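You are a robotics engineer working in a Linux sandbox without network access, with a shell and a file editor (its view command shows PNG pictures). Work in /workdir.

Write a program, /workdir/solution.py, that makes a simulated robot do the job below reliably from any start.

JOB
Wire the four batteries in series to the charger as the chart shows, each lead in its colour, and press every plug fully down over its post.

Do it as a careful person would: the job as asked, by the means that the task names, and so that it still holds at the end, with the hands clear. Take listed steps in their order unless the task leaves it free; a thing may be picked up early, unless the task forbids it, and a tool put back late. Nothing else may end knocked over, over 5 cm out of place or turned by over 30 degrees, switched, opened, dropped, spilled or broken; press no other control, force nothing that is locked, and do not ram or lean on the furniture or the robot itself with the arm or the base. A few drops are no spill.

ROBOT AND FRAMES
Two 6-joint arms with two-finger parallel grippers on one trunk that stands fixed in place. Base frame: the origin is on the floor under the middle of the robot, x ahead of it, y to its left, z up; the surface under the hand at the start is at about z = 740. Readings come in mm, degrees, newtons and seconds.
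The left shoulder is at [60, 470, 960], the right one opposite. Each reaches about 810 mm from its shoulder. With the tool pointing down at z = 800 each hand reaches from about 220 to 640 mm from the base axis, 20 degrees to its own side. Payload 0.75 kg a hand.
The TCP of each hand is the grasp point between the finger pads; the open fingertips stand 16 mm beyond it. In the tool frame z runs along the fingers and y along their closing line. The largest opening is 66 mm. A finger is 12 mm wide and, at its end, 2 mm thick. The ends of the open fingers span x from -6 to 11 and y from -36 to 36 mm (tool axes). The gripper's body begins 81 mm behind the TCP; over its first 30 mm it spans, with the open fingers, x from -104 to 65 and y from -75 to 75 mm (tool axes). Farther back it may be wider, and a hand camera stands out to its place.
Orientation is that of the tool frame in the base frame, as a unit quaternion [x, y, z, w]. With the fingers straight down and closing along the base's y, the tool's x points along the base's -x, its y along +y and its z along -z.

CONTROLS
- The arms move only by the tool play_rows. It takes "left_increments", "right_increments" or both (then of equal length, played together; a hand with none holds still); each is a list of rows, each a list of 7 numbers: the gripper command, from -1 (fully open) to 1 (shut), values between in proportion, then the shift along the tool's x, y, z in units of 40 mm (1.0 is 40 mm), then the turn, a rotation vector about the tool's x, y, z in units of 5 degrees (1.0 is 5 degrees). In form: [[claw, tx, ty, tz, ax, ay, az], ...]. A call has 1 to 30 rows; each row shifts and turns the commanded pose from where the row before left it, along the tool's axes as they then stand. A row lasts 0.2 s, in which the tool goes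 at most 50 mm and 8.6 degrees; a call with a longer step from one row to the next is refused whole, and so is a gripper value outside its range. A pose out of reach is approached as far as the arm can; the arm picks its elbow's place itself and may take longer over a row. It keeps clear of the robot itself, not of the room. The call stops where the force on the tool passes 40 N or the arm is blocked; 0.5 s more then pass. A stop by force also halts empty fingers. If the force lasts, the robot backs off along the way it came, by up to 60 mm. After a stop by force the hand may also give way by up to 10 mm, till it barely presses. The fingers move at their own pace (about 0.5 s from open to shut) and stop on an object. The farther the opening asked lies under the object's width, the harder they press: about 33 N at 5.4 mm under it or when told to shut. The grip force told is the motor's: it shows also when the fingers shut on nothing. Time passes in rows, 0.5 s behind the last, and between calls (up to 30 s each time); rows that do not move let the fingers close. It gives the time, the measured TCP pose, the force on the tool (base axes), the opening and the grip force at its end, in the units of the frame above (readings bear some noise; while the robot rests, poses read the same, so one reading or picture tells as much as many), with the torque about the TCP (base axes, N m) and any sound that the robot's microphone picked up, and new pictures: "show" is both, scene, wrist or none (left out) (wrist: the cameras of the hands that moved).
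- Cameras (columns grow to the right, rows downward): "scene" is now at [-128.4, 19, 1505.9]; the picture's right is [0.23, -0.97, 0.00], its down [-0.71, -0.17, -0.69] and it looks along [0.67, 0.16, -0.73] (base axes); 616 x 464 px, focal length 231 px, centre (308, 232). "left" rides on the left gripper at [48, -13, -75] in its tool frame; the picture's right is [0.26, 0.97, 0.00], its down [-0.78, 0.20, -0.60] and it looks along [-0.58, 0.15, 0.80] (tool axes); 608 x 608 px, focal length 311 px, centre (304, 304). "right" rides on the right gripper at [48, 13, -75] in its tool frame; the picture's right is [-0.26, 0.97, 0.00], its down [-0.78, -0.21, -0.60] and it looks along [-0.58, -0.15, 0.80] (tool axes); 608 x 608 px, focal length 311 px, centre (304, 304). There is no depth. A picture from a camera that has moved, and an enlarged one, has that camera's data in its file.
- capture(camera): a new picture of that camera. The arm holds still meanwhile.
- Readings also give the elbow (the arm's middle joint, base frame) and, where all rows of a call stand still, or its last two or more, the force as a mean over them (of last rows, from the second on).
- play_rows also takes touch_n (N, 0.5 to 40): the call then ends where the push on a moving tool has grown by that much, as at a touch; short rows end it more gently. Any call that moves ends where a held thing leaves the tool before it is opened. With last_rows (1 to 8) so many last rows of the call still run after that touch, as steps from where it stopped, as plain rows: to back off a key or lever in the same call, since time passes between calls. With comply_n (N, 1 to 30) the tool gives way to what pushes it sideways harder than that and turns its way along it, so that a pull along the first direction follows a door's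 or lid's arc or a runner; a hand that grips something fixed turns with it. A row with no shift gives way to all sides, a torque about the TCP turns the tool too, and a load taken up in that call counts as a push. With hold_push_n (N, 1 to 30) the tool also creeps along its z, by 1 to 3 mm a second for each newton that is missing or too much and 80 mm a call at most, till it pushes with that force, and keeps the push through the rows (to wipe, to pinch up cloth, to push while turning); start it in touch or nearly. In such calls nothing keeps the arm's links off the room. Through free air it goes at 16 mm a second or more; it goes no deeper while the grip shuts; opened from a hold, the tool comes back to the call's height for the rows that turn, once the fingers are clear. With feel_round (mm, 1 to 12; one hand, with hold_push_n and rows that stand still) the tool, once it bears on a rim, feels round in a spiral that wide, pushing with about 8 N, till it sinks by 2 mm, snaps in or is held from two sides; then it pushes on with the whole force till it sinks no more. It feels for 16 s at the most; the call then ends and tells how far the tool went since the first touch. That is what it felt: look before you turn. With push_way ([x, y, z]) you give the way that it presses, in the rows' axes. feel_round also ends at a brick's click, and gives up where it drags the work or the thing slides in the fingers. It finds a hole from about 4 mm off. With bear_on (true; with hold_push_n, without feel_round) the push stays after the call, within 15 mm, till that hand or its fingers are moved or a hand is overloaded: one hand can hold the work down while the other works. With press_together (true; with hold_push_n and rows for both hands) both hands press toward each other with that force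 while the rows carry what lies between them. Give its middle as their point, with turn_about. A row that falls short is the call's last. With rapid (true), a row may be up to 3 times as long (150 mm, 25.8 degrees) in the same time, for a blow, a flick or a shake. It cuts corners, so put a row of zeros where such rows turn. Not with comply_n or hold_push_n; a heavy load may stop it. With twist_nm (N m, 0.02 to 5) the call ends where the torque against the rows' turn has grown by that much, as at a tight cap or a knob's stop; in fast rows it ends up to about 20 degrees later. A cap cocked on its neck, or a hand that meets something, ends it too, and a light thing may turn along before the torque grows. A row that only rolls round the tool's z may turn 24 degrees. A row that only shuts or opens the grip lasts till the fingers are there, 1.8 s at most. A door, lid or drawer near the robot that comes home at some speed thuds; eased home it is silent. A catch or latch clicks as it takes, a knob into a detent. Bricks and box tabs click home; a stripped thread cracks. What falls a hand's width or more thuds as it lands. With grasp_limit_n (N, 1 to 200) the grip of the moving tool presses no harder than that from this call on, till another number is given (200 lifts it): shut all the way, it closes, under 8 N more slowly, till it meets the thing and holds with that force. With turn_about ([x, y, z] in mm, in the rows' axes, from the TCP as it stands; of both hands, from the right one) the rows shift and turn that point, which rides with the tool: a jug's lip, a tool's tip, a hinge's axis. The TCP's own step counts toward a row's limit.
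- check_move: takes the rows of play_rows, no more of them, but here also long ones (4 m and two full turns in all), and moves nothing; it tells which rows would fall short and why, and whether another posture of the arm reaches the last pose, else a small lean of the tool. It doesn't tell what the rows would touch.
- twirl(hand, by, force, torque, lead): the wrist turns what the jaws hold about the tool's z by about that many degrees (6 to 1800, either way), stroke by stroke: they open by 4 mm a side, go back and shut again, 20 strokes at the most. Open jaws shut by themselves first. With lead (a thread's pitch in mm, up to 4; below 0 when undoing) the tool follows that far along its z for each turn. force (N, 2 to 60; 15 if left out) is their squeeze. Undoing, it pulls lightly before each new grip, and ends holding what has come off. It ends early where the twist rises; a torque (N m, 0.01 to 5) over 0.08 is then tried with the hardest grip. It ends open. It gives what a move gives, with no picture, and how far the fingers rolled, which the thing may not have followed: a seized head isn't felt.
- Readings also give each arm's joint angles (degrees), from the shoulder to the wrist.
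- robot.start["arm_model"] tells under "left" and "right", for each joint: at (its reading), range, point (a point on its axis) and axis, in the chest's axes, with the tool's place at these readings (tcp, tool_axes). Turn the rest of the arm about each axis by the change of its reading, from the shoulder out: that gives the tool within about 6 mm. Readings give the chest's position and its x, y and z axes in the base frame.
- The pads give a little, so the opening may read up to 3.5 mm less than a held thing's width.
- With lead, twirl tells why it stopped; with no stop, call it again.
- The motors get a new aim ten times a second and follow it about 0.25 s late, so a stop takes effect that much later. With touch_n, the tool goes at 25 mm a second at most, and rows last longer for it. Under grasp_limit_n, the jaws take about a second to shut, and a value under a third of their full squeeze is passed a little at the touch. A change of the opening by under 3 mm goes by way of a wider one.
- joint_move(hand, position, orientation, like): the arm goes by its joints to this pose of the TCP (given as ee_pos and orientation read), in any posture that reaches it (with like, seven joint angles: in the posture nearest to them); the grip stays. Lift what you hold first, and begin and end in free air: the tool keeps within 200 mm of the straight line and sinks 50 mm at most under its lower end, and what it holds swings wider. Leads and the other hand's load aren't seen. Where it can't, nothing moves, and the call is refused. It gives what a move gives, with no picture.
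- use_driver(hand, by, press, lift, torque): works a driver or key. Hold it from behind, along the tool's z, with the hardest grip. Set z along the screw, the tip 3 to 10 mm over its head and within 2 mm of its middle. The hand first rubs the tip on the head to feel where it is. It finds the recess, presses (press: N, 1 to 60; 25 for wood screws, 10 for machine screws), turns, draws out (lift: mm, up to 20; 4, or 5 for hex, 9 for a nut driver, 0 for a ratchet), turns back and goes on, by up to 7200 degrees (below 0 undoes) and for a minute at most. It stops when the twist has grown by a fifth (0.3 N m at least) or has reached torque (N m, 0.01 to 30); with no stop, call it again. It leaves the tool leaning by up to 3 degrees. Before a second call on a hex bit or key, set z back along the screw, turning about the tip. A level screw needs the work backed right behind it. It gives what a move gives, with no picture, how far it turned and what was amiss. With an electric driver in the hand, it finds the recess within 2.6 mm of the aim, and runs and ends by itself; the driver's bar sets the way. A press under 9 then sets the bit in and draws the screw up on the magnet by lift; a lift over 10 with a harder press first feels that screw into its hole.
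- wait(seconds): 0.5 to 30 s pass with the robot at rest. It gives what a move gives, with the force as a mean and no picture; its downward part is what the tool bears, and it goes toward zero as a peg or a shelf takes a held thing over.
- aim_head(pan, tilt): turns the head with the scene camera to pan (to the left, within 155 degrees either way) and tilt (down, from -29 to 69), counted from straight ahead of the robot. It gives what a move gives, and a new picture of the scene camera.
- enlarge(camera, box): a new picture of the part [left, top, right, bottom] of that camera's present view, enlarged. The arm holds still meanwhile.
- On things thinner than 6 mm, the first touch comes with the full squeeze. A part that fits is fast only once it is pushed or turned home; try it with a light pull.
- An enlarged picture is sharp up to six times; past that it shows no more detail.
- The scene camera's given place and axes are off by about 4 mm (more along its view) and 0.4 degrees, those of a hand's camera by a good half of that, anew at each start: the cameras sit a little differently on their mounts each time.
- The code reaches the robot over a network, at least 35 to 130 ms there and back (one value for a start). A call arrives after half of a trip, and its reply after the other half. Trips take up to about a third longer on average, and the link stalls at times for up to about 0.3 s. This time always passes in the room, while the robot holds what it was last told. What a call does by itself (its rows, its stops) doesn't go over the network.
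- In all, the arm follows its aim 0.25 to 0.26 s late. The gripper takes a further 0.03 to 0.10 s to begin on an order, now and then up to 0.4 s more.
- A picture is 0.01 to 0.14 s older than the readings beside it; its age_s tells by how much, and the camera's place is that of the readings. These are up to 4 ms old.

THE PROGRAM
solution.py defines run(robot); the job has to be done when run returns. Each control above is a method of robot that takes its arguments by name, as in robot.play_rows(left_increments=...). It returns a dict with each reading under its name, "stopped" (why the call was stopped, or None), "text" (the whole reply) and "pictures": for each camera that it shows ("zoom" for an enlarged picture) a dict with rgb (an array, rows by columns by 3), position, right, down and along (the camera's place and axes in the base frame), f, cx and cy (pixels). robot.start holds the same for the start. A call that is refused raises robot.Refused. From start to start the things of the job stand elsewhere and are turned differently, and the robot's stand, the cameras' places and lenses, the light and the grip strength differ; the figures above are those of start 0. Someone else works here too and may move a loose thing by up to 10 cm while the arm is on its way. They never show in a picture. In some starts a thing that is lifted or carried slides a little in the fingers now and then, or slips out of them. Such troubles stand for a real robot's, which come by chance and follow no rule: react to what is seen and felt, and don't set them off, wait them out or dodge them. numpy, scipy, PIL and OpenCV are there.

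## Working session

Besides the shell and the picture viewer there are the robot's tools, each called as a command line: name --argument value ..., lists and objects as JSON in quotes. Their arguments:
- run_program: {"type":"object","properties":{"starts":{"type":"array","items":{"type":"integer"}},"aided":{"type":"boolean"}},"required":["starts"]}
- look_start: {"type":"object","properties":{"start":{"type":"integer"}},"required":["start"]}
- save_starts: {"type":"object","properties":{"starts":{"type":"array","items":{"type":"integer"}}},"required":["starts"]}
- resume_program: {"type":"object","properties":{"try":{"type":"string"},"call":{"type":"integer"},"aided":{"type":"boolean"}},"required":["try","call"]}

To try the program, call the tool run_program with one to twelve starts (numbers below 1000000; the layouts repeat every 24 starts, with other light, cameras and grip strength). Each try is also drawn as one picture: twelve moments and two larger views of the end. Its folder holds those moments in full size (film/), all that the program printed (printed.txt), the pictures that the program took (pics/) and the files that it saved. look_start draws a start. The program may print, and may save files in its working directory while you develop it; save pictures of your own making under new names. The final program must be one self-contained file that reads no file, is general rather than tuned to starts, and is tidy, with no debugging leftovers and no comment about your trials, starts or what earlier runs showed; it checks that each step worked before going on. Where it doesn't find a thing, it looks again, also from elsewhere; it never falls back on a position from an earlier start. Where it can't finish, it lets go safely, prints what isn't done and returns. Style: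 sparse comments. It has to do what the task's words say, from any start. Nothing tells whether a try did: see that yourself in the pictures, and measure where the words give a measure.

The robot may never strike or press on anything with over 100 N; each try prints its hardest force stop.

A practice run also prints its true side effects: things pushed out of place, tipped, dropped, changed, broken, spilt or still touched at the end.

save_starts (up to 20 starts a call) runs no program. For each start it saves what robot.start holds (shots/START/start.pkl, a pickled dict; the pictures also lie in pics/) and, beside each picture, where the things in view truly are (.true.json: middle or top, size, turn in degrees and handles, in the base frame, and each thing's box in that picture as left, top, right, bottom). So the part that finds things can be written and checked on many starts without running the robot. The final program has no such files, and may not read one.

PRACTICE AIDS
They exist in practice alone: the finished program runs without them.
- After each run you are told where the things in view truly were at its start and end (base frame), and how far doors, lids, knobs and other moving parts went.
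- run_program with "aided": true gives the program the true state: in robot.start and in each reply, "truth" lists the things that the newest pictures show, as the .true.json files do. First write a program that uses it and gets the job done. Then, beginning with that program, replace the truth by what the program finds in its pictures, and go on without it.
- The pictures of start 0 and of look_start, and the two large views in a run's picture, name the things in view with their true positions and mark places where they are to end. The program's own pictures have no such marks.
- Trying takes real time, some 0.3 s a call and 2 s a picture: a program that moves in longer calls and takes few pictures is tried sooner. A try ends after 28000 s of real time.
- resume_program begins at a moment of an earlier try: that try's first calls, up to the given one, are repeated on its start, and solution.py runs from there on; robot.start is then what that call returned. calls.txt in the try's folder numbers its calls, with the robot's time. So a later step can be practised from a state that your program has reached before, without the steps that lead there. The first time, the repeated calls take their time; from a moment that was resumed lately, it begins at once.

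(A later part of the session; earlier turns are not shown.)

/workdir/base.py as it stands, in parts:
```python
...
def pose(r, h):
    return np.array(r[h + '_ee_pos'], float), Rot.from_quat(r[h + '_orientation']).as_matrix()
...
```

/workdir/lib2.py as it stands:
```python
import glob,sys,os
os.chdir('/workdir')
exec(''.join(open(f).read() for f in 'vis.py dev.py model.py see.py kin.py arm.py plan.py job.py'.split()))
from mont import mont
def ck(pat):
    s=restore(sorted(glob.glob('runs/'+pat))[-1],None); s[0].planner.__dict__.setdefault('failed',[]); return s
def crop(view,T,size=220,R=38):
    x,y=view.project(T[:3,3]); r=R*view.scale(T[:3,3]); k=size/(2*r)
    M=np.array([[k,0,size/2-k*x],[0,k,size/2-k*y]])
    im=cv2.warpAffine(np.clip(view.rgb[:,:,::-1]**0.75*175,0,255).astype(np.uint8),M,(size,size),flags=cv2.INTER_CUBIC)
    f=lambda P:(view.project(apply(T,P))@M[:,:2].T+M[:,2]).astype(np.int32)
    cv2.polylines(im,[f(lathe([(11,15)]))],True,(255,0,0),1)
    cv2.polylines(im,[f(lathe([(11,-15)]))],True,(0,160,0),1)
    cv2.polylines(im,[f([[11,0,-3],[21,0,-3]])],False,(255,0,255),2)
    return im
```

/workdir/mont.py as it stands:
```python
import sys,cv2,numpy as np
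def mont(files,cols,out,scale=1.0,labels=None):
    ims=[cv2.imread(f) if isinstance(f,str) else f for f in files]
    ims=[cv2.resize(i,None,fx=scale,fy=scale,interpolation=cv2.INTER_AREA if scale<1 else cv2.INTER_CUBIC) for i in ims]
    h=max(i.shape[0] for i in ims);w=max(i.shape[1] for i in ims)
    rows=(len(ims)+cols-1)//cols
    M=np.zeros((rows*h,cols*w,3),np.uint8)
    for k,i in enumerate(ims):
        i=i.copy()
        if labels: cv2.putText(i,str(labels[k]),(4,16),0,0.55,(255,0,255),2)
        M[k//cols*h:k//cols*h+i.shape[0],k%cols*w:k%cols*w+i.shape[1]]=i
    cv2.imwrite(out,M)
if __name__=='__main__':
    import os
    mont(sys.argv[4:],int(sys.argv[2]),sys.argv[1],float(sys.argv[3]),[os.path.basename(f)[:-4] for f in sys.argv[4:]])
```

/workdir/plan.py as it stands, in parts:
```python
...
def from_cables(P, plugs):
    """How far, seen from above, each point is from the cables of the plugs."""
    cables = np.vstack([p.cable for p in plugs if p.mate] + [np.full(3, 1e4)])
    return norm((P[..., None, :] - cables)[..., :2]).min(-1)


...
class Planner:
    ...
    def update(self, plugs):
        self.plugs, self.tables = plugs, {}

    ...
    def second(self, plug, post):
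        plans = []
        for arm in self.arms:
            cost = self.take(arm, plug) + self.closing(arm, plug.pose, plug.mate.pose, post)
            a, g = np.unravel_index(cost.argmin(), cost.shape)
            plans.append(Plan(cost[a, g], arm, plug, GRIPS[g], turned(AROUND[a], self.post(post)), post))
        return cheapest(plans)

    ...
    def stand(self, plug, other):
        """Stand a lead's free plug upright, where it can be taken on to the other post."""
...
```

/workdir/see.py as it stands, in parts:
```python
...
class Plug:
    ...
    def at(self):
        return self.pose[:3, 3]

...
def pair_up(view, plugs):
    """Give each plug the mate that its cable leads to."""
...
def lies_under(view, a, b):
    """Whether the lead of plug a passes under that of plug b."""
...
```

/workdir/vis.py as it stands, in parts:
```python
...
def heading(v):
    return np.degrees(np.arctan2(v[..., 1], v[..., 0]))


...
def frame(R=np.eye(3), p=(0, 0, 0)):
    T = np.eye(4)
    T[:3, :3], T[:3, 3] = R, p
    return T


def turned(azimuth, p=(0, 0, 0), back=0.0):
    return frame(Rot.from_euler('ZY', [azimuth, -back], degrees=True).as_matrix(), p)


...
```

View /workdir/viz/a.png

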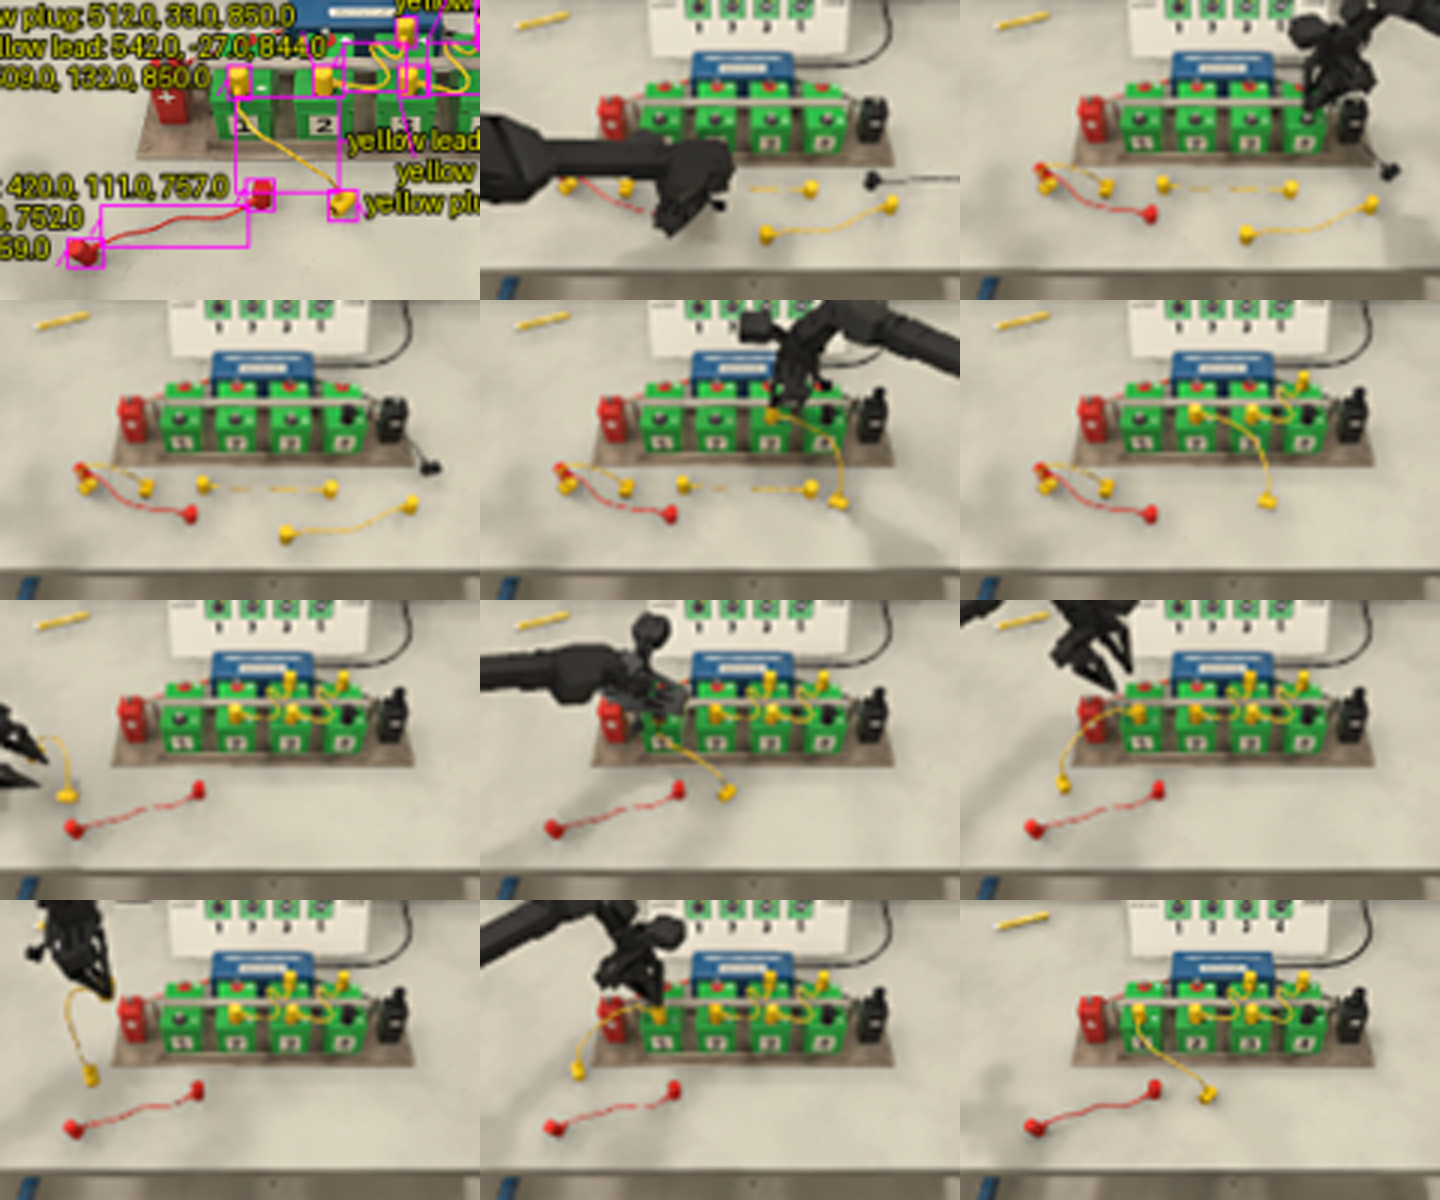

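```bash
cd /workdir && ls runs | sed -n '/^038/,/^048/p' | tr '\n' ' '; echo; sed -n '/^def run/,$p' exp_042.py; for r in runs/038* runs/039* runs/040* runs/041* runs/042*; do n=${r##*start}; echo "== $r L$((n%24))"; grep -v "CAL\|   rack\|near\|tips\|route\|inspect\|width\|held" $r/log.txt | sed 's/  */ /g;s/\[ /[/g' | grep -v "^ 6 survey" | cut -c1-170 | head -5; done 2>&1 | head -120
```

```text
038_start100 038_start101 038_start102 038_start103 038_start105 038_start107 038_start108 038_start109 038_start111 038_start113 038_start117 038_start118 039_start120 039_start123 039_start125 039_start137 039_start139 039_start143 040_start149 040_start161 040_start173 040_start185 040_start197 040_start221 041_start125 041_start149 041_start173 041_start221 041_start245 041_start269 042_start120 042_start143 042_start149 042_start161 042_start173 042_start221 043_start24 043_start27 043_start293 043_start41 043_start67 044_start12 044_start22 045_start12 045_start22 046_start27 047_start22 047_start27 048_start25 
def run(robot):
    robot = Counting(robot)  #dev
    job = Job(robot)
    for _ in range(MOST_STEPS):
        job.plan = None
        if job.planner: checkpoint('step', job)
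        if len(TROUBLES) > MOST_TROUBLES: break  #dev
        try:
            job.survey()
            if not job.undone():
                print('All plugs are down on their posts.')
                return
            checkpoint('plan', job)
            job.step()
        except Exception as trouble:
            print('Starting the step anew:', trouble)
            note(trouble)  #dev
            job.recover()
    for arm in job.arms:
        arm.park()
    print('Not done: no plug is known to be fully down on', ', '.join(job.undone()))

def run(robot):
    robot = Counting(robot)
    job = Job(robot)
    job.survey()
    def dist(a,b):
        t=np.linspace(0,1,len(b.way))
        z=TABLE+2.5+9.5*ramp(np.minimum(t,1-t),0.3,0.05)
        C=job.bench.on_plane(b.way,z[:,None]); C=np.vstack([np.linspace(p,q,5) for p,q in zip(C,C[1:])])
        return norm((C-a.at)[:,:2]).min()
    rider,plug=min(((a,b) for a in job.plugs for b in job.plugs if b is not a and b is not a.mate and b.mate),key=lambda ab:dist(*ab)+norm(ab[0].at-ab[1].at)/1e3)
    def choose():
        return cheapest(Plan(c.min(),arm,plug,GRIPS[c.argmin()],plug.pose) for arm in job.arms for c in [job.planner.take(arm,plug)])
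    job.choose=choose
    plan=job.approach(); arm=plan.arm
    def snap(t):
        r=robot.play_rows(**{arm.side+'_increments':[[arm.claw,0,0,0,0,0,0]]},show='both')
        th=r['truth']; th=th['things'] if isinstance(th,dict) else th
        log('SNAP',t,[[round(v) for v in x['centre']] for x in th if x['name']==rider.colour+' plug' and min(norm((x['centre']-p.at)[:2]) for p in (rider,rider.mate))<75])
    def shake(d,n):
        D=arm.command[:3,:3].T@np.array(d,float)/40
        rows=[[1.0,*map(float,D*s),0,0,0] for s in (1,-1)]*n
        arm.reply=robot.play_rows(**{arm.side+'_increments':rows},rapid=True)
        if arm.reply['stopped']: arm.command=arm.reading; log('RETRY shake')
    try:
        job.pick(plan); snap('grip')
        home=arm.hand; d=(rider.at-plug.at)*[1,1,0]; D=norm(d); log('SNAP D',D,rider.at)
        arm.move(shifted(home,UP*(0.6*D+25)+0.15*d),step=8); snap('up')
        for k in range(2): robot.wait(seconds=5); snap('wait')
        for k in range(2): shake((0,0,45),4); snap('shake45')
        arm.move(shifted(home,UP*(D+70)+0.5*d),step=8); snap('high')
        robot.wait(seconds=5); snap('wait')
        shake((0,0,60),4); snap('shake60')
    except Retry as e:
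        log('RETRY',e)
== runs/038_start100 L4
 6 PLAN right black p[337.5 -317.8 755.5] tilt 3 boot 60/0 -> 4 - boot -80 lay -125 cost 4.7 grip az -170 tilt 25 [37. 41. 103. -16. 60. 159.]
 16 foot [5.9 -14.6 33.1] lean [0.5 0.8] F [-14.8 -6.7 -1.1]
 17 foot [-3.5 -0.9 27.4] lean [0.9 1. ] F [-0.3 0.4 3.1]
 18 foot [0.1 -0.2 23.7] lean [-0.1 0.2] F [-12.8 -6.6 1.1]
 19 foot [0.1 1.2 17.8] lean [-0.2 -0.3] F [2.9 1.5 2.9]
== runs/038_start101 L5
 6 PLAN right black p[332.5 -369.1 755.5] tilt 2 boot 90/-2 -> 4 - boot -80 lay -125 cost 4.6 grip az 180 tilt 30 [38. 37. 114. -33. 54. 156.]
 15 foot [4.9 -8.5 35. ] lean [1. -0.] F [-11.5 -5.4 -0.5]
 16 foot [-1.3 -1.1 26.7] lean [0.7 0. ] F [13.2 6.9 -2.5]
 17 foot [0.1 -0.4 23.9] lean [-0.1 -0.7] F [9.2 4.1 -1.9]
 18 foot [0.9 -0.8 19.2] lean [-0.4 1. ] F [-1.7 -1.7 2.1]
== runs/038_start102 L6
 6 PLAN right black p[457.9 -413.3 755.7] tilt 4 boot 98/-3 -> charger - boot 130 lay 175 cost 4.4 grip az -10 tilt 30 [-5. 42. 102. 43. 42. -129.]
 13 foot [-10.1 14.5 37.1] lean [1.9 -1.7] F [-13.2 -3.4 -0.8]
 14 foot [-2.1 0.6 31.1] lean [1. -0.1] F [-10.9 -2.9 -1.3]
 15 foot [0.2 -2.3 20.1] lean [0.1 0. ] F [1.1 -0.3 1.6]
 16 foot [1.4 -0.1 19.5] lean [0.2 -0.1] F [-11.4 -4.1 0.4]
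== runs/038_start103 L7
 6 PLAN right yellow p[349.6 -205.2 755.3] tilt 2 boot 71/0 -> [420. -200. 756.] boot -70 lay -70 cost 7.8 grip az 40 tilt 30 [26. 39. 107. 50. 41. -124.]
 23 survey r[409 325]0.80/2~0.8 r[376 108]0.78/1~0.8 y[422 -112]0.79/2~0.9 y[432 107]0.78/2~0.9 y[322 11]0.78/1~1.0 y[379 223]0.76/2~1.0 y[434 -189]0.65/90~1.0 y[514 -392
 23 PLAN right black p[375.2 -273.9 755.3] tilt 2 boot 100/-1 -> 4 - boot -100 lay -145 cost 4.3 grip az 180 tilt 30 [44. 47. 93. -27. 62. 143.]
 32 foot [-1.5 -20.8 38.8] lean [-0.4 -0.8] F [-9.1 -4. -0.9]
 33 foot [0.6 -2.1 31.2] lean [0.9 0.4] F [-10.3 -5.5 -0.4]
== runs/038_start105 L9
 6 PLAN right black p[333.9 -403.2 755.5] tilt 3 boot 71/-1 -> 4 - boot -90 lay -135 cost 4.4 grip az -170 tilt 30 [33. 38. 113. -31. 53. 157.]
 15 foot [-1.9 -25.8 34.7] lean [1.4 -0.7] F [-12.5 -5.6 -0.9]
 16 foot [-1.4 -2.7 29.4] lean [0.5 1. ] F [-11.3 -5.6 1. ]
 17 foot [-4.1 -0.4 20.8] lean [1.4 -0.2] F [-0.6 0. 2.9]
 18 foot [-0.1 -0.3 16.2] lean [-0.1 -3.4] F [5.9 2.6 1.4]
== runs/038_start107 L11
 6 PLAN right black p[458.6 -430. 755.6] tilt 3 boot 87/-1 -> 4 - boot -100 lay -145 cost 4.2 grip az 180 tilt 30 [19. 47. 94. -32. 57. 138.]
 15 foot [-3.8 -28.7 37.2] lean [-1.1 -4.5] F [-8.7 -3.3 -1.3]
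 16 foot [1. -2. 29.7] lean [0.4 4.6] F [-9.6 -5.4 -0.2]
 17 foot [-1.8 -3.4 22.4] lean [0.2 1.5] F [12. 5.9 -2.3]
 18 foot [-1.5 0.6 17.4] lean [0.3 0.2] F [1.8 1. 3.1]
== runs/038_start108 L12
 6 PLAN right black p[346.3 -362.9 755.6] tilt 3 boot 66/-0 -> 4 - boot -80 lay -125 cost 4.7 grip az -170 tilt 30 [34. 42. 106. -24. 57. 159.]
 15 foot [3.9 -26.6 32.7] lean [0.8 0.4] F [-12.3 -4.9 -1.1]
 16 foot [-1. -1.2 28.3] lean [0.8 0. ] F [-9.4 -5.5 0.6]
 17 foot [0.1 -0.4 23.9] lean [0.6 -1. ] F [-6.5 -4. 1. ]
 18 foot [0.5 0. 19.4] lean [-0.1 1.4] F [-3.6 -0.7 2.3]
== runs/038_start109 L13
 6 PLAN right black p[319.3 -384.4 755.5] tilt 3 boot 64/-1 -> 4 - boot -90 lay -135 cost 4.3 grip az -170 tilt 30 [31. 39. 112. -23. 58. 156.]
 15 foot [-2. -31.5 33.6] lean [0.5 -3.4] F [-12.3 -3.7 -1.3]
 16 foot [0.3 -2.1 28.3] lean [0.4 3.7] F [-13. -6.3 -1.4]
 17 foot [1.8 -2.7 25.3] lean [0.3 -0.3] F [3.5 1.3 2. ]
 18 foot [-0. 0.1 19.5] lean [0.1 -1.3] F [3.4 1.6 2.2]
== runs/038_start111 L15
 6 PLAN right black p[422.5 -415.4 755.6] tilt 3 boot 76/-1 -> 4 - boot -60 lay -105 cost 7.7 grip az 180 tilt 30 [22. 45. 97. -29. 60. 151.]
 15 foot [13.5 -16.3 37.6] lean [0.5 -0.5] F [-11.6 -6.3 -1.3]
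 16 foot [-0.5 -2.1 25.7] lean [0.8 0.7] F [9.1 4.9 -3.5]
 17 foot [0.1 -1.3 24. ] lean [0.5 0.6] F [10. 5.1 -2.2]
 18 foot [-0.3 0.2 16.9] lean [-0.3 -0.1] F [12.4 5.7 -1.7]
== runs/038_start113 L17
 6 PLAN right black p[455.9 -453.5 755.6] tilt 3 boot 89/-2 -> 4 - boot -70 lay -115 cost 5.2 grip az 180 tilt 30 [19. 45. 97. -44. 54. 139.]
 15 foot [4.8 -14.8 40.3] lean [0.5 0.6] F [-13.7 -6.3 -0.9]
 16 foot [-1.8 -0.9 28.3] lean [0.8 0.2] F [0. -0.3 3.4]
 17 foot [-0.4 0.1 23.1] lean [0.4 -2.8] F [2.4 0.7 3.2]
 18 foot [1.4 -0.4 20.9] lean [0.1 0.6] F [-13.2 -7.7 -0.5]
== runs/038_start117 L21
 6 PLAN right yellow p[331. -79.8 755.1] tilt 1 boot -75/0 -> [420. -200. 756.] boot -90 lay -90 cost 1.4 grip az 180 tilt 30 [45. 46. 95. 53. 34. -105.]
 22 survey r[366 359]0.80/1~0.6 r[410 144]0.79/1~0.6 y[420 -195]0.80/8~1.0 y[324 31]0.79/1~1.0 y[459 -135]0.78/0~1.0 y[375 245]0.78/1~1.0 y[399 77]0.77/1~1.0 y[410 -415]0
 22 PLAN right black p[321.8 -336.4 755.3] tilt 1 boot 66/-0 -> 4 - boot -60 lay -105 cost 7.5 grip az 10 tilt 30 [9. 29. 135. 85. 27. -149.]
 30 foot [7.2 -17.9 37.5] lean [-0.4 0.2] F [-9.8 -9.9 -1.8]
 31 foot [2.9 0. 29.8] lean [-1.3 0.7] F [-11.2 -12. -1.4]
== runs/038_start118 L22
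 6 PLAN right black p[390.2 -159.6 755.6] tilt 3 boot -82/1 -> charger - boot 130 lay 175 cost 4.4 grip az -10 tilt 30 [51. 63. 59. -17. 80. 153.]
 15 foot [-12.3 13.1 40.7] lean [1.1 -1.3] F [-11.7 -3.5 -1. ]
 16 foot [0.1 -0.1 30.2] lean [-0.1 -1.6] F [-14.7 -4. -0.8]
 17 foot [0.9 -1.5 23.7] lean [-0. -0.1] F [-12.9 -3.3 -0.2]
 18 foot [-0.2 -0.4 17.8] lean [0.2 0.1] F [2.3 0. 2.9]
== runs/039_start120 L0
 6 [('red', array([403., 370., 755.]), np.float64(141.3)), ('red', array([423., 151., 755.]), np.float64(66.5)), ('yellow', array([378., 252., 755.]), np.float64(47.6)), 
 6 PLAN left yellow p[400.6 -48.4 755.2] tilt 1 boot -109/0 -> [400.6 -48.4 755.2] boot -109 cost 3.0 grip az 70 tilt 30 [-60. 61. 62. 22. 29. -41.]
 18 shake None [2.4 -3.6 2. ]
 20 shake None [0.5 -1.8 2.2]
 30 survey r[403 370]0.79/2~0.9 r[423 151]0.79/1~0.9 y[378 252]0.81/1~1.0 y[350 34]0.79/1~1.0 y[398 104]0.78/2~1.0 y[433 -102]0.68/90~1.0 y[405 -42]0.66/20~1.0 y[334 -216
== runs/039_start123 L3
 6 [('red', array([516., 373., 756.]), np.float64(315.3)), ('red', array([418., 177., 755.]), np.float64(109.9)), ('yellow', array([371., 96., 755.]), np.float64(65.8)), 
 6 PLAN left yellow p[391.5 -21.6 755.3] tilt 2 boot -87/-0 -> [391.5 -21.6 755.3] boot -87 cost 8.4 grip az 60 tilt 30 [-62. 58. 67. 33. 32. -60.]
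 18 shake None [1.2 -1. 3.1]
 20 shake None [0.7 -0.4 2.8]
 30 survey r[516 373]0.80/3~0.9 r[418 177]0.77/1~0.9 y[374 86]0.79/2~1.0 y[306 157]0.78/1~1.0 y[315 -63]0.77/1~1.0 y[412 -130]0.76/2~1.0 y[372 -195]0.68/90~1.0 y[395 -10]
== runs/039_start125 L5
 6 [('red', array([474., 411., 756.]), np.float64(212.2)), ('red', array([411., 201., 755.]), np.float64(63.3)), ('yellow', array([339., 263., 755.]), np.float64(87.1)), 
 6 PLAN right yellow p[342.3 -284.8 755.4] tilt 2 boot 76/-1 -> [342.3 -284.8 755.4] boot 76 cost 3.0 grip az 40 tilt 30 [17. 35. 114. 43. 43. -131.]
 19 shake None [1.5 -0.3 2.5]
 21 shake None [0.1 -0.2 1.9]
 32 survey r[474 411]0.78/3~0.9 r[411 201]0.78/2~0.9 y[339 263]0.79/2~0.9 y[430 -75]0.78/3~0.9 y[383 139]0.78/2~0.9 y[388 49]0.72/2~0.9 y[393 -121]0.67/90~0.9 y[360 -295]
== runs/039_start137 L17
 6 [('red', array([336., 311., 755.]), np.float64(73.8)), ('red', array([382., 97., 755.]), np.float64(51.9)), ('yellow', array([327., 43., 755.]), np.float64(90.4)), ('y
 6 PLAN left yellow p[356.6 260.7 755.2] tilt 1 boot -97/0 -> [356.6 260.7 755.2] boot -97 cost 3.0 grip az 120 tilt 30 [-53. 35. 116. 63. 35. -131.]
 18 shake None [0.6 -1.6 2.8]
 20 shake None [0.8 -0.9 2.1]
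 30 survey r[324 296]0.79/7~0.8 r[381 99]0.79/1~0.8 y[366 269]0.82/23~1.0 y[426 -124]0.79/1~1.0 y[335 -45]0.79/0~1.0 y[435 96]0.79/1~1.0 y[395 -256]0.78/1~1.0 y[331 85]0.
== runs/039_start139 L19
 6 [('red', array([370., 305., 755.]), np.float64(112.3)), ('red', array([330., 89., 755.]), np.float64(1.2)), ('yellow', array([423., -105., 755.]), np.float64(87.7)), (
 6 PLAN left red p[330.4 88.9 755.1] tilt 0 boot 79/0 -> [330.4 88.9 755.1] boot 79 cost 3.0 grip az 90 tilt 30 [-48. 65. 53. -17. 87. 149.]
 19 shake None [2.7 -4. 0.7]
 21 shake None [-0.4 -0.9 1.9]
 32 survey r[355 64]0.76/90~0.9 r[378 244]0.74/90~0.9 y[423 -105]0.80/1~1.0 y[498 -339]0.79/1~0.9 y[366 -163]0.78/0~0.9 y[316 3]0.77/90~1.0 y[378 188]0.61/90~1.0 y[408 11
== runs/039_start143 L23
 6 [('red', array([455., 406., 755.]), np.float64(106.7)), ('red', array([416., 190., 755.]), np.float64(18.6)), ('yellow', array([446., 140., 755.]), np.float64(64.0)), 
 6 PLAN right yellow p[377. -154.9 755.1] tilt 1 boot -60/0 -> [377. -154.9 755.1] boot -60 cost 3.0 grip az 40 tilt 30 [58. 44. 96. -49. 42. 115.]
 18 shake None [0.7 0.4 2.4]
 20 shake None [0. 1.1 2.6]
 30 survey r[455 406]0.80/2~0.9 r[416 190]0.75/0~0.9 y[445 140]0.81/1~0.9 y[428 -79]0.79/1~0.9 y[367 135]0.79/1~0.9 y[486 319]0.78/2~0.9 y[351 -154]0.77/90~1.0 y[443 -307
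== runs/040_start149 L5
 6 [('red', array([478., 414., 756.]), np.float64(212.1)), ('red', array([415., 204., 755.]), np.float64(63.2)), ('yellow', array([343., 265., 755.]), np.float64(86.4)), 
 6 PLAN right yellow p[347.4 -282.6 755.6] tilt 3 boot 75/-2 -> [347.4 -282.6 755.6] boot 75 cost 3.0 grip az 40 tilt 30 [18. 35. 114. 42. 42. -130.]
== runs/040_start161 L17
 6 [('red', array([323., 314., 755.]), np.float64(73.8)), ('red', array([369., 99., 755.]), np.float64(51.9)), ('yellow', array([413., -121., 756.]), np.float64(76.1)), (
 6 PLAN left yellow p[343.8 263.3 755.5] tilt 3 boot -97/-1 -> [343.8 263.3 755.5] boot -97 cost 3.0 grip az 120 tilt 30 [-55. 35. 117. 64. 36. -134.]
== runs/040_start173 L5
 6 [('red', array([481., 410., 755.]), np.float64(212.3)), ('red', array([418., 200., 755.]), np.float64(63.1)), ('yellow', array([346., 262., 755.]), np.float64(87.1)), 
 6 PLAN right yellow p[349.6 -286.2 755.2] tilt 1 boot 76/-0 -> [349.6 -286.2 755.2] boot 76 cost 3.0 grip az 40 tilt 30 [16. 36. 113. 43. 45. -132.]
== runs/040_start185 L17
 6 [('red', array([339., 309., 755.]), np.float64(73.9)), ('red', array([386., 95., 755.]), np.float64(51.5)), ('yellow', array([430., -126., 755.]), np.float64(76.6)), (
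 6 PLAN left yellow p[359.7 258.8 755.3] tilt 1 boot -96/-0 -> [359.7 258.8 755.3] boot -96 cost 3.0 grip az 120 tilt 30 [-54. 35. 116. 62. 35. -131.]
```

```bash
cd /workdir && for r in runs/040_start161 runs/040_start185 runs/040_start149 runs/040_start173 runs/041_start125 runs/042*; do n=${r##*start}; echo "== $r L$((n%24))"; grep "SNAP\|RETRY" $r/log.txt | sed 's/  */ /g;s/\[ /[/g;s/, / /g;s/^ *[0-9]* SNAP//' | cut -c1-110 | tr '\n' ';' | cut -c1-900; echo; done
```

```text
== runs/040_start161 L17

== runs/040_start185 L17

== runs/040_start149 L5

== runs/040_start173 L5

== runs/041_start125 L5

== runs/042_start120 L0
 grip [[404 -112 755] [393 -58 759] [330 -254 755]]; D 65.40477913488367 [400.6 -48.4 755.3]; up [[403 -102 817] [389 -53 796] [335 -246 755]]; wait [[404 -101 820] [390 -51 799] [337 -244 755]]; wait [[404 -100 822] [391 -50 802] [338 -242 755]]; shake45 [[404 -96 837] [394 -44 817] [346 -227 755]]; shake45 [[404 -96 838] [394 -44 818] [346 -227 755]]; high [[402 -78 889] [391 -29 866] [345 -188 753]]; wait [[402 -78 889] [392 -28 866] [345 -188 753]]; shake60 [[403 -77 892] [388 18 753]];

== runs/042_start143 L23
 grip [[379 -164 755] [487 -345 755]]; D 61.73884484890127 [376.8 -155. 755.1]; up [[369 -163 793] [484 -334 755]]; wait [[369 -163 794] [484 -332 755]]; wait [[368 -163 794] [484 -332 755]]; shake45 [[367 -154 797] [458 -330 751]]; shake45 [[368 -155 799] [458 -330 751]]; high [[362 -180 856] [461 -335 753]]; wait [[362 -179 856] [460 -335 753]]; shake60 [[367 -176 866] [448 -310 754]];

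== runs/042_start149 L5
 grip [[428 -71 755] [384 -82 755] [382 -293 755]]; D 91.42585363698304 [347.4 -282.6 755.6]; up [[428 -71 755] [384 -82 755] [382 -293 755]]; wait [[428 -71 755] [384 -82 755] [382 -293 755]]; wait [[428 -71 755] [384 -82 755] [382 -293 755]]; shake45 [[428 -71 755] [384 -82 755] [382 -293 755]]; shake45 [[428 -71 755] [384 -82 755] [382 -293 755]]; high [[428 -71 755] [384 -82 755] [382 -293 755]]; wait [[428 -71 755] [384 -82 755] [382 -293 755]]; shake60 [[428 -71 755] [384 -82 755] [382 -293 755]];

== runs/042_start161 L17
 grip [[355 255 755] [326 46 755]]; D 54.8085645801306 [344. 263.3 755.5]; up [[397 250 752] [337 48 751]]; wait [[397 250 752] [337 48 751]]; wait [[397 250 752] [336 48 751]]; shake45 [[397 250 751] [337 48 751]]; shake45 [[397 250 751] [337 48 751]]; high [[397 249 751] [337 49 751]]; wait [[397 249 751] [337 49 751]]; shake60 [[397 250 752] [338 51 752]];

== runs/042_start173 L5
 grip [[428 -71 755] [398 -79 751] [359 -286 751]]; D 91.56272051962938 [349.8 -286.3 755.2]; up [[428 -71 755] [398 -79 751] [359 -286 751]]; wait [[428 -71 755] [398 -79 751] [359 -286 751]]; wait [[428 -71 755] [398 -79 751] [359 -286 751]]; shake45 [[428 -71 755] [398 -79 751] [359 -286 751]]; shake45 [[428 -71 755] [398 -79 751] [359 -286 751]]; high [[428 -71 755] [398 -79 751] [359 -286 751]]; wait [[428 -71 755] [398 -79 751] [359 -286 751]]; shake60 [[428 -71 755] [398 -79 751] [359 -287 750]];

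== runs/042_start221 L5
 grip [[428 -71 755] [384 -75 755] [354 -284 755]]; D 91.39830110364224 [347.7 -285.8 755.4]; up [[428 -71 755] [384 -75 755] [354 -284 755]]; wait [[428 -71 755] [384 -75 755] [354 -284 755]]; wait [[428 -71 755] [384 -75 755] [354 -284 755]]; shake45 [[428 -71 755] [384 -75 755] [354 -284 755]]; shake45 [[428 -71 755] [384 -75 755] [354 -284 755]]; high [[428 -71 755] [384 -75 755] [354 -284 755]]; wait [[428 -71 755] [384 -75 755] [354 -284 755]]; shake60 [[428 -71 755] [384 -75 755] [356 -285 755]];
```

```bash
cd /workdir && ls runs/040_start161 runs/040_start185 | head -20; sed -n '/^def run/,$p' runs/040_start161/solution.py | tail -32; python3 - <<'E'
import cv2,numpy as np,glob
from mont import mont
rs=['040_start161','040_start185','040_start149','040_start173','040_start197','040_start221']
ims=[cv2.imread('runs/%s/film.png'%r) for r in rs]
print([None if i is None else i.shape for i in ims])
mont([i[-330:-80,90:560] for i in ims if i is not None],3,'viz/a.png',1.0,rs)
E
```

```text
runs/040_start161:
calls.txt
film.png
log.txt
printed.txt
solution.py
strip.png

runs/040_start185:
calls.txt
film.png
log.txt
printed.txt
solution.py
strip.png
            if b is a or b is a.mate or not b.mate: continue
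            t=np.linspace(0,1,len(b.way))
            z=TABLE+2.5+9.5*ramp(np.minimum(t,1-t),0.3,0.05)
            C=job.bench.on_plane(b.way,z[:,None]); C=np.vstack([np.linspace(p,q,5) for p,q in zip(C,C[1:])])
            out.append(norm((C-a.at)[:,:2]).min())
        return min(out)
    log([(p.colour,p.at.round(),round(dist(p),1)) for p in job.plugs])
    plug=min(job.plugs,key=dist)
    def choose():
        return cheapest(Plan(c.min(),arm,plug,GRIPS[c.argmin()],plug.pose) for arm in job.arms for c in [job.planner.take(arm,plug)])
    job.choose=choose
    plan=job.approach(); arm=plan.arm
    ims=[]
    def snap(t):
        arm.play([arm.command],look=True)
        im=np.asarray(arm.reply['pictures'][arm.side]['rgb'])[:450,30:580,2::-1].copy(); cv2.putText(im,t,(4,20),0,0.7,(255,0,255),2); ims.append(im)
        cv2.imwrite('strip.png',np.hstack(ims))
    def shake(d,n):
        D=arm.command[:3,:3].T@np.array(d,float)/40
        rows=[[1.0,*map(float,D*s),0,0,0] for s in (1,-1)]*n
        arm.reply=robot.play_rows(**{arm.side+'_increments':rows},rapid=True)
        log('shake',arm.reply['stopped'],arm.force)
        if arm.reply['stopped']: arm.command=arm.reading
    try:
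        job.pick(plan); snap('grip')
        home=arm.hand
        arm.move(shifted(home,UP*35),step=8); snap('35')
        arm.move(shifted(home,UP*90),step=8); snap('90')
        arm.move(shifted(home,UP*140),step=8); snap('140')
        return
    except Retry as e:
        log('RETRY',e)
[(1000, 1280, 3), (1000, 1280, 3), (1000, 1280, 3), (1000, 1280, 3), (1000, 1280, 3), (1000, 1280, 3)]
```

View /workdir/viz/a.png

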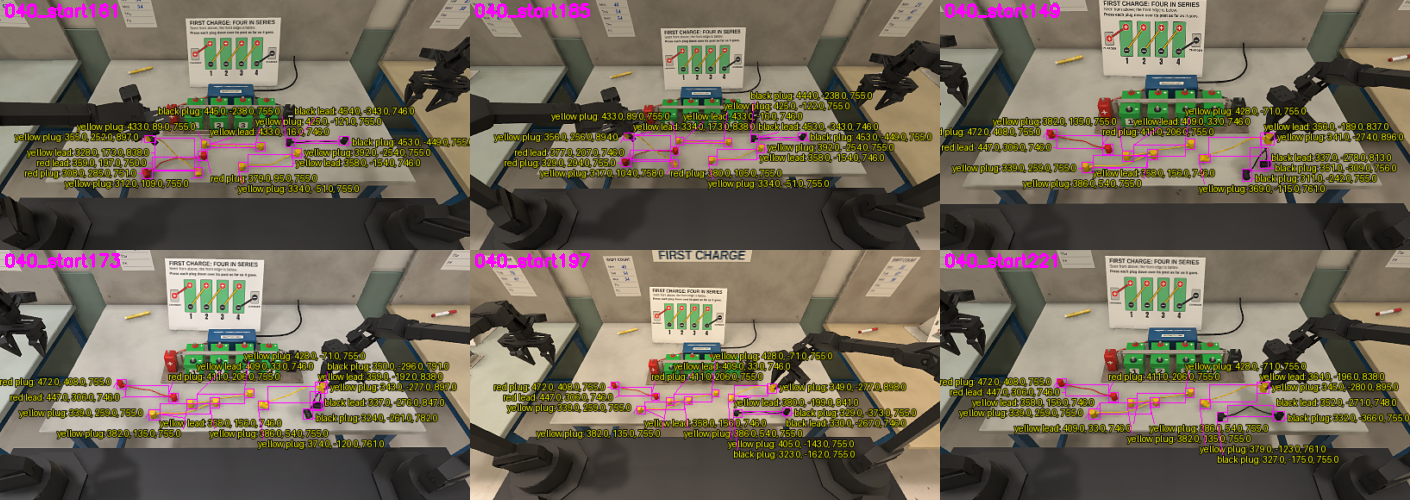

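```bash
cd /workdir && cat > t51.py <<'E'
exec(open('lib2.py').read())
def log(*a): pass
for r in '043_start24 043_start27 043_start293 043_start41 043_start67 048_start48 048_start71 052_start1001 038_start101 038_start113 036_start89 035_start65'.split():
    try: job=ck(r+'/ck_0006_plan.pkl')[0]
    except Exception as e: print(r,'x',e); continue
    job.plugs=[p for p in job.plugs]; pair_up(job.bench,job.plugs)
    loose=[p for p in job.plugs if p.mate]
    c=[(a,b) for a,b in product(loose,loose) if b not in (a,a.mate) and from_cables(a.at,[b])<11.5]
    if not c: print(r,'none'); continue
    a,b=min(c,key=lambda p:from_cables(p[0].at,p[1:]))
    print(r,int(r[9:])%24,a.colour,a.at.round(),a.mate.at.round(),b.colour,b.at.round(),b.mate.at.round(),'d %.1f'%from_cables(a.at,[b]),'cable under plug lead',lies_under(job.bench,b,a),'plug lead under',lies_under(job.bench,a,b))
job=ck('052_start1001/ck_0301_plan.pkl')[0]
pl=job.planner
off=job.home['1 -'].at-[509,132,850]
anchor=job.home['1 -']; free=anchor.mate
reds=[p for p in job.plugs if p.colour=='red']
reds[0].pose=turned(-72,np.array([345,292,759])+off,35); reds[1].pose=turned(133,np.array([420,111,757])+off,15)
reds[0].cable=reds[1].cable=np.linspace(reds[0].at,reds[1].at,37)
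anchor.pose=turned(-179,anchor.at)
for with_red in (1,0):
  pl.update([p for p in job.plugs if with_red or p not in reds])
  for roll in (-107,-90,-73,73,90,107,180):
    free.pose=turned(52,np.array([416,17,755])+off,20)@frame(Rot.from_euler('X',roll,degrees=True).as_matrix())
    print(with_red,roll,'top az %.0f z %.2f'%(heading(free.pose[:3,2]),free.pose[2,2]),'second %.1f'%pl.second(free,'2 +').cost,'stand %.1f'%pl.stand(free,'2 +').cost,flush=True)
E
python3 t51.py
```

```text
043_start24 0 yellow [394. -47. 755.] [ 322. -254.  755.] yellow [ 395. -112.  755.] [396. 108. 755.] d 6.1 cable under plug lead False plug lead under False
043_start27 3 yellow [401. -28. 755.] [ 392. -247.  755.] yellow [ 418. -127.  755.] [380.  89. 755.] d 8.7 cable under plug lead True plug lead under False
043_start293 5 yellow [ 336. -288.  756.] [380. -73. 755.] black [ 318. -160.  755.] [ 326. -379.  756.] d 7.7 cable under plug lead False plug lead under False
043_start41 17 yellow [347. 264. 755.] [318.  46. 755.] red [326. 314. 755.] [373.  99. 755.] d 10.0 cable under plug lead True plug lead under False
043_start67 19 red [324.  91. 755.] [364. 307. 755.] yellow [313.   2. 755.] [362. 215. 756.] d 0.8 cable under plug lead True plug lead under False
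048_start48 0 yellow [409. -57. 755.] [ 336. -264.  755.] yellow [410.  97. 755.] [ 410. -122.  755.] d 4.9 cable under plug lead False plug lead under False
048_start71 23 yellow [ 380. -160.  755.] [ 492. -348.  755.] black [ 354. -315.  755.] [389. -99. 755.] d 3.6 cable under plug lead False plug lead under False
052_start1001 17 yellow [359. 261. 755.] [330.  44. 755.] red [338. 312. 755.] [385.  97. 755.] d 10.3 cable under plug lead True plug lead under False
038_start101 5 yellow [ 343. -278.  755.] [386. -62. 755.] black [ 324. -150.  755.] [ 333. -369.  755.] d 8.0 cable under plug lead False plug lead under False
038_start113 17 yellow [360. 258. 755.] [329.  40. 755.] red [385.  93. 755.] [339. 308. 755.] d 9.4 cable under plug lead True plug lead under False
036_start89 17 yellow [355. 257. 755.] [326.  39. 755.] red [333. 308. 755.] [381.  93. 755.] d 6.6 cable under plug lead True plug lead under FalseTraceback (most recent call last):
  File "/workdir/t51.py", line 6, in <module>
    job.plugs=[p for p in job.plugs]; pair_up(job.bench,job.plugs)
                                      ~~~~~~~^^^^^^^^^^^^^^^^^^^^^
  File "<string>", line 657, in pair_up
  File "<string>", line 649, in best
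  File "<string>", line 649, in best
  File "<string>", line 649, in best
  [Previous line repeated 5 more times]
  File "<string>", line 653, in best
AttributeError: 'Plug' object has no attribute 'lead'
```

```bash
cd /workdir && sed -i "s/^for r in '.*'.split():/for r in []:/" t51.py && python3 t51.py; sed -n '/def untangle/,/def miswired/p' job.py
```

```text
1 -107 top az 136 z -0.27 second 17.3 stand 33.9
1 -90 top az 142 z 0.00 second 4.9 stand 12.4
1 -73 top az 148 z 0.27 second 3.4 stand 8.1
1 73 top az -44 z 0.27 second 20.6 stand 21.3
1 90 top az -38 z 0.00 second inf stand inf
1 107 top az -32 z -0.27 second inf stand inf
1 180 top az 52 z -0.94 second inf stand inf
0 -107 top az 136 z -0.27 second 17.3 stand 33.9
0 -90 top az 142 z 0.00 second 4.9 stand 12.4
0 -73 top az 148 z 0.27 second 3.4 stand 8.1
0 73 top az -44 z 0.27 second 20.6 stand 21.1
0 90 top az -38 z 0.00 second inf stand inf
0 107 top az -32 z -0.27 second inf stand inf
0 180 top az 52 z -0.94 second inf stand inf
    def untangle(self, wanted):
        """A plan to part two leads if a plug of the one is caught on the cable of the other, else the one wanted."""
        loose = [p for p in self.plugs if p.mate and not p.post and not p.mate.post]
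        caught = [(a, b) for a, b in product(loose, loose) if b not in (a, a.mate) and from_cables(a.at, [b]) < 11.5]
        if not caught or self.shaken >= 3:
            return wanted
        plug, other = min(caught, key=lambda pair: from_cables(pair[0].at, pair[1:]))
        both = plug, plug.mate, other, other.mate
        spot = other.cable[norm((other.cable - plug.at)[:, :2]).argmin()]
        # The cable springs away as it comes free, so it is the one to hold if that would be off the table.
        ends = both[2:] if spot[0] < plug.at[0] - 4 and min(other.at[0], other.mate.at[0]) < EDGE + 70 else both[:1]
        on_top = [p for p in self.above(ends[0]) if p not in both]
        log('  CAUGHT', plug.colour, plug.at, other.colour, (spot - plug.at)[:2], len(on_top))
        if on_top and wanted.plug not in both:
            return wanted
        plan = cheapest(self.planner.aside(p, (p.at + p.mate.at) / 2) for p in on_top or ends)
        plan.caught = not on_top
        return plan if plan.cost < np.inf else wanted

    def miswired(self):
```

```bash
cd /workdir && for f in $(grep -l "rack is not in sight" runs/04[3-9]*/log.txt runs/05*/log.txt runs/03[68]*/log.txt); do echo "== $f"; grep -B9 "RETRY the rack is not in sight" $f | sed 's/  */ /g;s/\[ /[/g' | cut -c1-190; grep "PLAN\|RETRY the rack" $f | grep -B1 RETRY | grep PLAN | sed 's/  */ /g' | cut -c1-170; done; sed -n '/def find_rack(self/,/return True/p;/def learn/,/return True/p' arm.py | grep -n "log("; echo; grep -h RETRY runs/04[3-9]*/log.txt runs/050*/log.txt | sed -E 's/^ *[0-9]+ //; s/row [0-9]+//' | cut -c1-110 | sort | uniq -c
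```

```text
== runs/050_start2013/log.txt
 203 rack right [-0.4 -0.4 0.2] [-0.1 -0.2 0.1] [[261.4 845. ]]
 203 CAL right [27. 54. 40. 9. 67. -26.] [0.7 0.3 -0.2 0.1 0.2 -0.1] 0 [0.3 0.1 -0.1 -1.2 0.4 2.2 6.7 4.2 -0.2 -0.5 -0.4 0.5]
 204 rack right [0.2 0.4 -1.4] [0.1 0.4 -0. ] [[175.1 633. ]]
 204 CAL right [28. 57. 42. 9. 62. -26.] [-0.1 0. 1.3 -0.1 -0.2 -0.1] 0 [0.3 0.1 -0.1 -1.2 0.4 2.2 6.8 4.2 -0.1 -0.6 -0.4 0.5]
 204 near 28 4 + p[603.1 -149.8 850. ] tilt 0 boot -160/0 miss [-3.6 -2.8 -28.6] F [0.8 0. 2.4] 
 205 rack right [0.1 -0. 2. ] [6. -4.3 -0.1] [[125.5 492. ]]
 205 CAL right [28. 60. 42. 10. 59. -27.] [2. 2.9 -0.9 -6.1 4.1 0.1] 141 [0.3 0.1 -0.1 -1.2 0.4 2.2 6.8 4.2 -0.1 -0.6 -0.4 0.5]
 205 rack right [0.1 -0. 2. ] [6. -4.3 -0.1] [[125.5 492. ]]
 205 CAL right [28. 60. 42. 10. 59. -27.] [1.9 2.9 -0.9 -6.1 4.1 0.1] 140 [0.3 0.1 -0.1 -1.2 0.4 2.2 6.8 4.2 -0.1 -0.6 -0.4 0.5]
 205 RETRY the rack is not in sight
 202 PLAN right yellow p[ 603.1 -149.8 850. ] tilt 0 boot -160/0 -> 4 + boot 150 cost 2.8 grip az -150 tilt 20 [ 28. 60. 42. 10. 59. -27.]
== runs/052_start1001/log.txt
 341 CAL left [-45. 48. 69. 61. 69. -105.] [3.6 4.3 -0.1 0.2 0.1 -0.1] 4 [0.8 0. -0.2 -2.5 1. 2.2 7.2 1.6 -2. -1.6 -0.1 1.2]
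 341 foot [-12.6 9.9 34.7] lean [0.7 -1.5] F [-7.1 7.9 0.6]
 342 held [12.4 -0.9 17.4] [-46. 4.6 -33.9] 0.73 
 342 rack left [-0.4 -0. -0.1] [0.2 0.1 0. ] [[60.1 131. ]]
 342 CAL left [-45. 51. 66. 61. 69. -105.] [2.2 2.4 0.1 -0.1 -0. -0.2] 2 [0.9 0. -0.1 -2.5 1.1 2.3 7.5 2.5 -1.4 -1.9 -0.7 2.4]
 342 foot [-2.8 2.2 28.1] lean [0.7 -0.6] F [-8.1 7.7 0.4]
 343 held [12.5 -0.8 17.3] [-46. 4.7 -33.9] 0.73 
 343 rack left [0.1 0.4 -0.3] [0. -0.1 0.1] [[56.4 135. ]]
 343 rack left [0.1 0.4 -0.3] [0. -0.1 0.1] [[56.3 135. ]]
 343 RETRY the rack is not in sight
 332 PLAN left red p[388. 247.2 751. ] tilt 90 boot -99/-1 -> charger + boot 130 lay 85 cost 21.6 grip az -90 tilt 55 [-48. 37. 125. 114. 23. 31.]
12:        log('   CAL', self.side, q.round(), off, '%.0f' % (off @ surprise @ off), self.error)
24:        log('   rack', self.side, apply(seen, pivot) - apply(rack, pivot), Rot.from_matrix(seen[:3, :3] @ rack[:3, :3].T).as_rotvec(degrees=True), score)

      6 RETRY BUG Traceback (most recent call last):
      3 RETRY lost sight of the black plug
      1 RETRY the left arm cannot go that way
      1 RETRY the left arm stopped: stopped in  (left hand): the force on the tool passed its limit at 40 N (the readi
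      4 RETRY the plug slipped out of the fingers
      1 RETRY the rack is not in sight
      2 RETRY the right arm stopped: stopped in  (right hand): the held thing left the tool; the commanded pose is now
      5 RETRY the yellow plug cannot go onto 3 + the way it is held
      1 RETRY the yellow plug cannot go onto 4 + the way it is held
```

```bash
cd /workdir && grep -l "BUG" runs/04[3-9]*/log.txt runs/05*/log.txt; grep -h "Error" runs/04[3-9]*/log.txt | sort | uniq -c; for f in job plan arm see; do cp $f.py ${f}_v7.py; done; sed -n '/def find_rack(self/,/return True/p' arm.py; sed -n '/def recover/,/^def run/p' job.py; grep -n "landings(\|chances(\|outlook(" plan.py
```

```text
runs/044_start12/log.txt
runs/044_start22/log.txt
      6 AttributeError: Can't get local object 'run.<locals>.press'
    def find_rack(self, view, rack, span, pivot=(0, 0, TOP)):
        """Correct the arm's idea of the world by where the rack is seen."""
        start = align(view, RACK, rack, span) if span else rack
        (seen,), score = fit([view], RACK, [rack], (10, 2.5), (14, 10, 8, 5, 3, 2, 2), pivot, [start])
        log('   rack', self.side, apply(seen, pivot) - apply(rack, pivot), Rot.from_matrix(seen[:3, :3] @ rack[:3, :3].T).as_rotvec(degrees=True), score)
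        camera = rack @ inv(seen) @ view.T
        if score[0, 0] < min(60, 25 + 0.25 * score[0, 1]) or not self.learn(view.reading, camera @ inv(self.camera)):
            return False
        view.T = camera
        return True
    def recover(self):
        """Put back what is held and get the hands clear, as far as each move allows."""
        plan = self.plan
        if plan:
            self.planner.failed.append(plan)
            if plan.post and plan.arm.trail and plan.post not in self.home:
                # The plug may have ended on the post; the next survey tells.
                self.home[plan.post] = Plug(plan.plug.colour, plan.goal, plan.post)
        for arm in self.arms:
            for action in (arm.put_back, arm.withdraw, arm.resume, arm.park):
                try:
                    action()
                except Exception as trouble:
                    print('While getting clear:', trouble)


def run(robot):
76:def landings(anchor, skew):
284:    def chances(self, post, other, skew):
294:                poses = landings(anchor, skew)
305:    def outlook(self, post, other, skew, others):
308:        for i, (hands, costs) in self.chances(post, other, skew).items():
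329:            laying = self.outlook(post, other, skew, others) + [self.clutter(P, others) for P in draws]
345:        outlooks = self.outlook(anchor.post, other, 0, others)
353:                (upright,) = landings(turned(a, anchor.at), 0)
```

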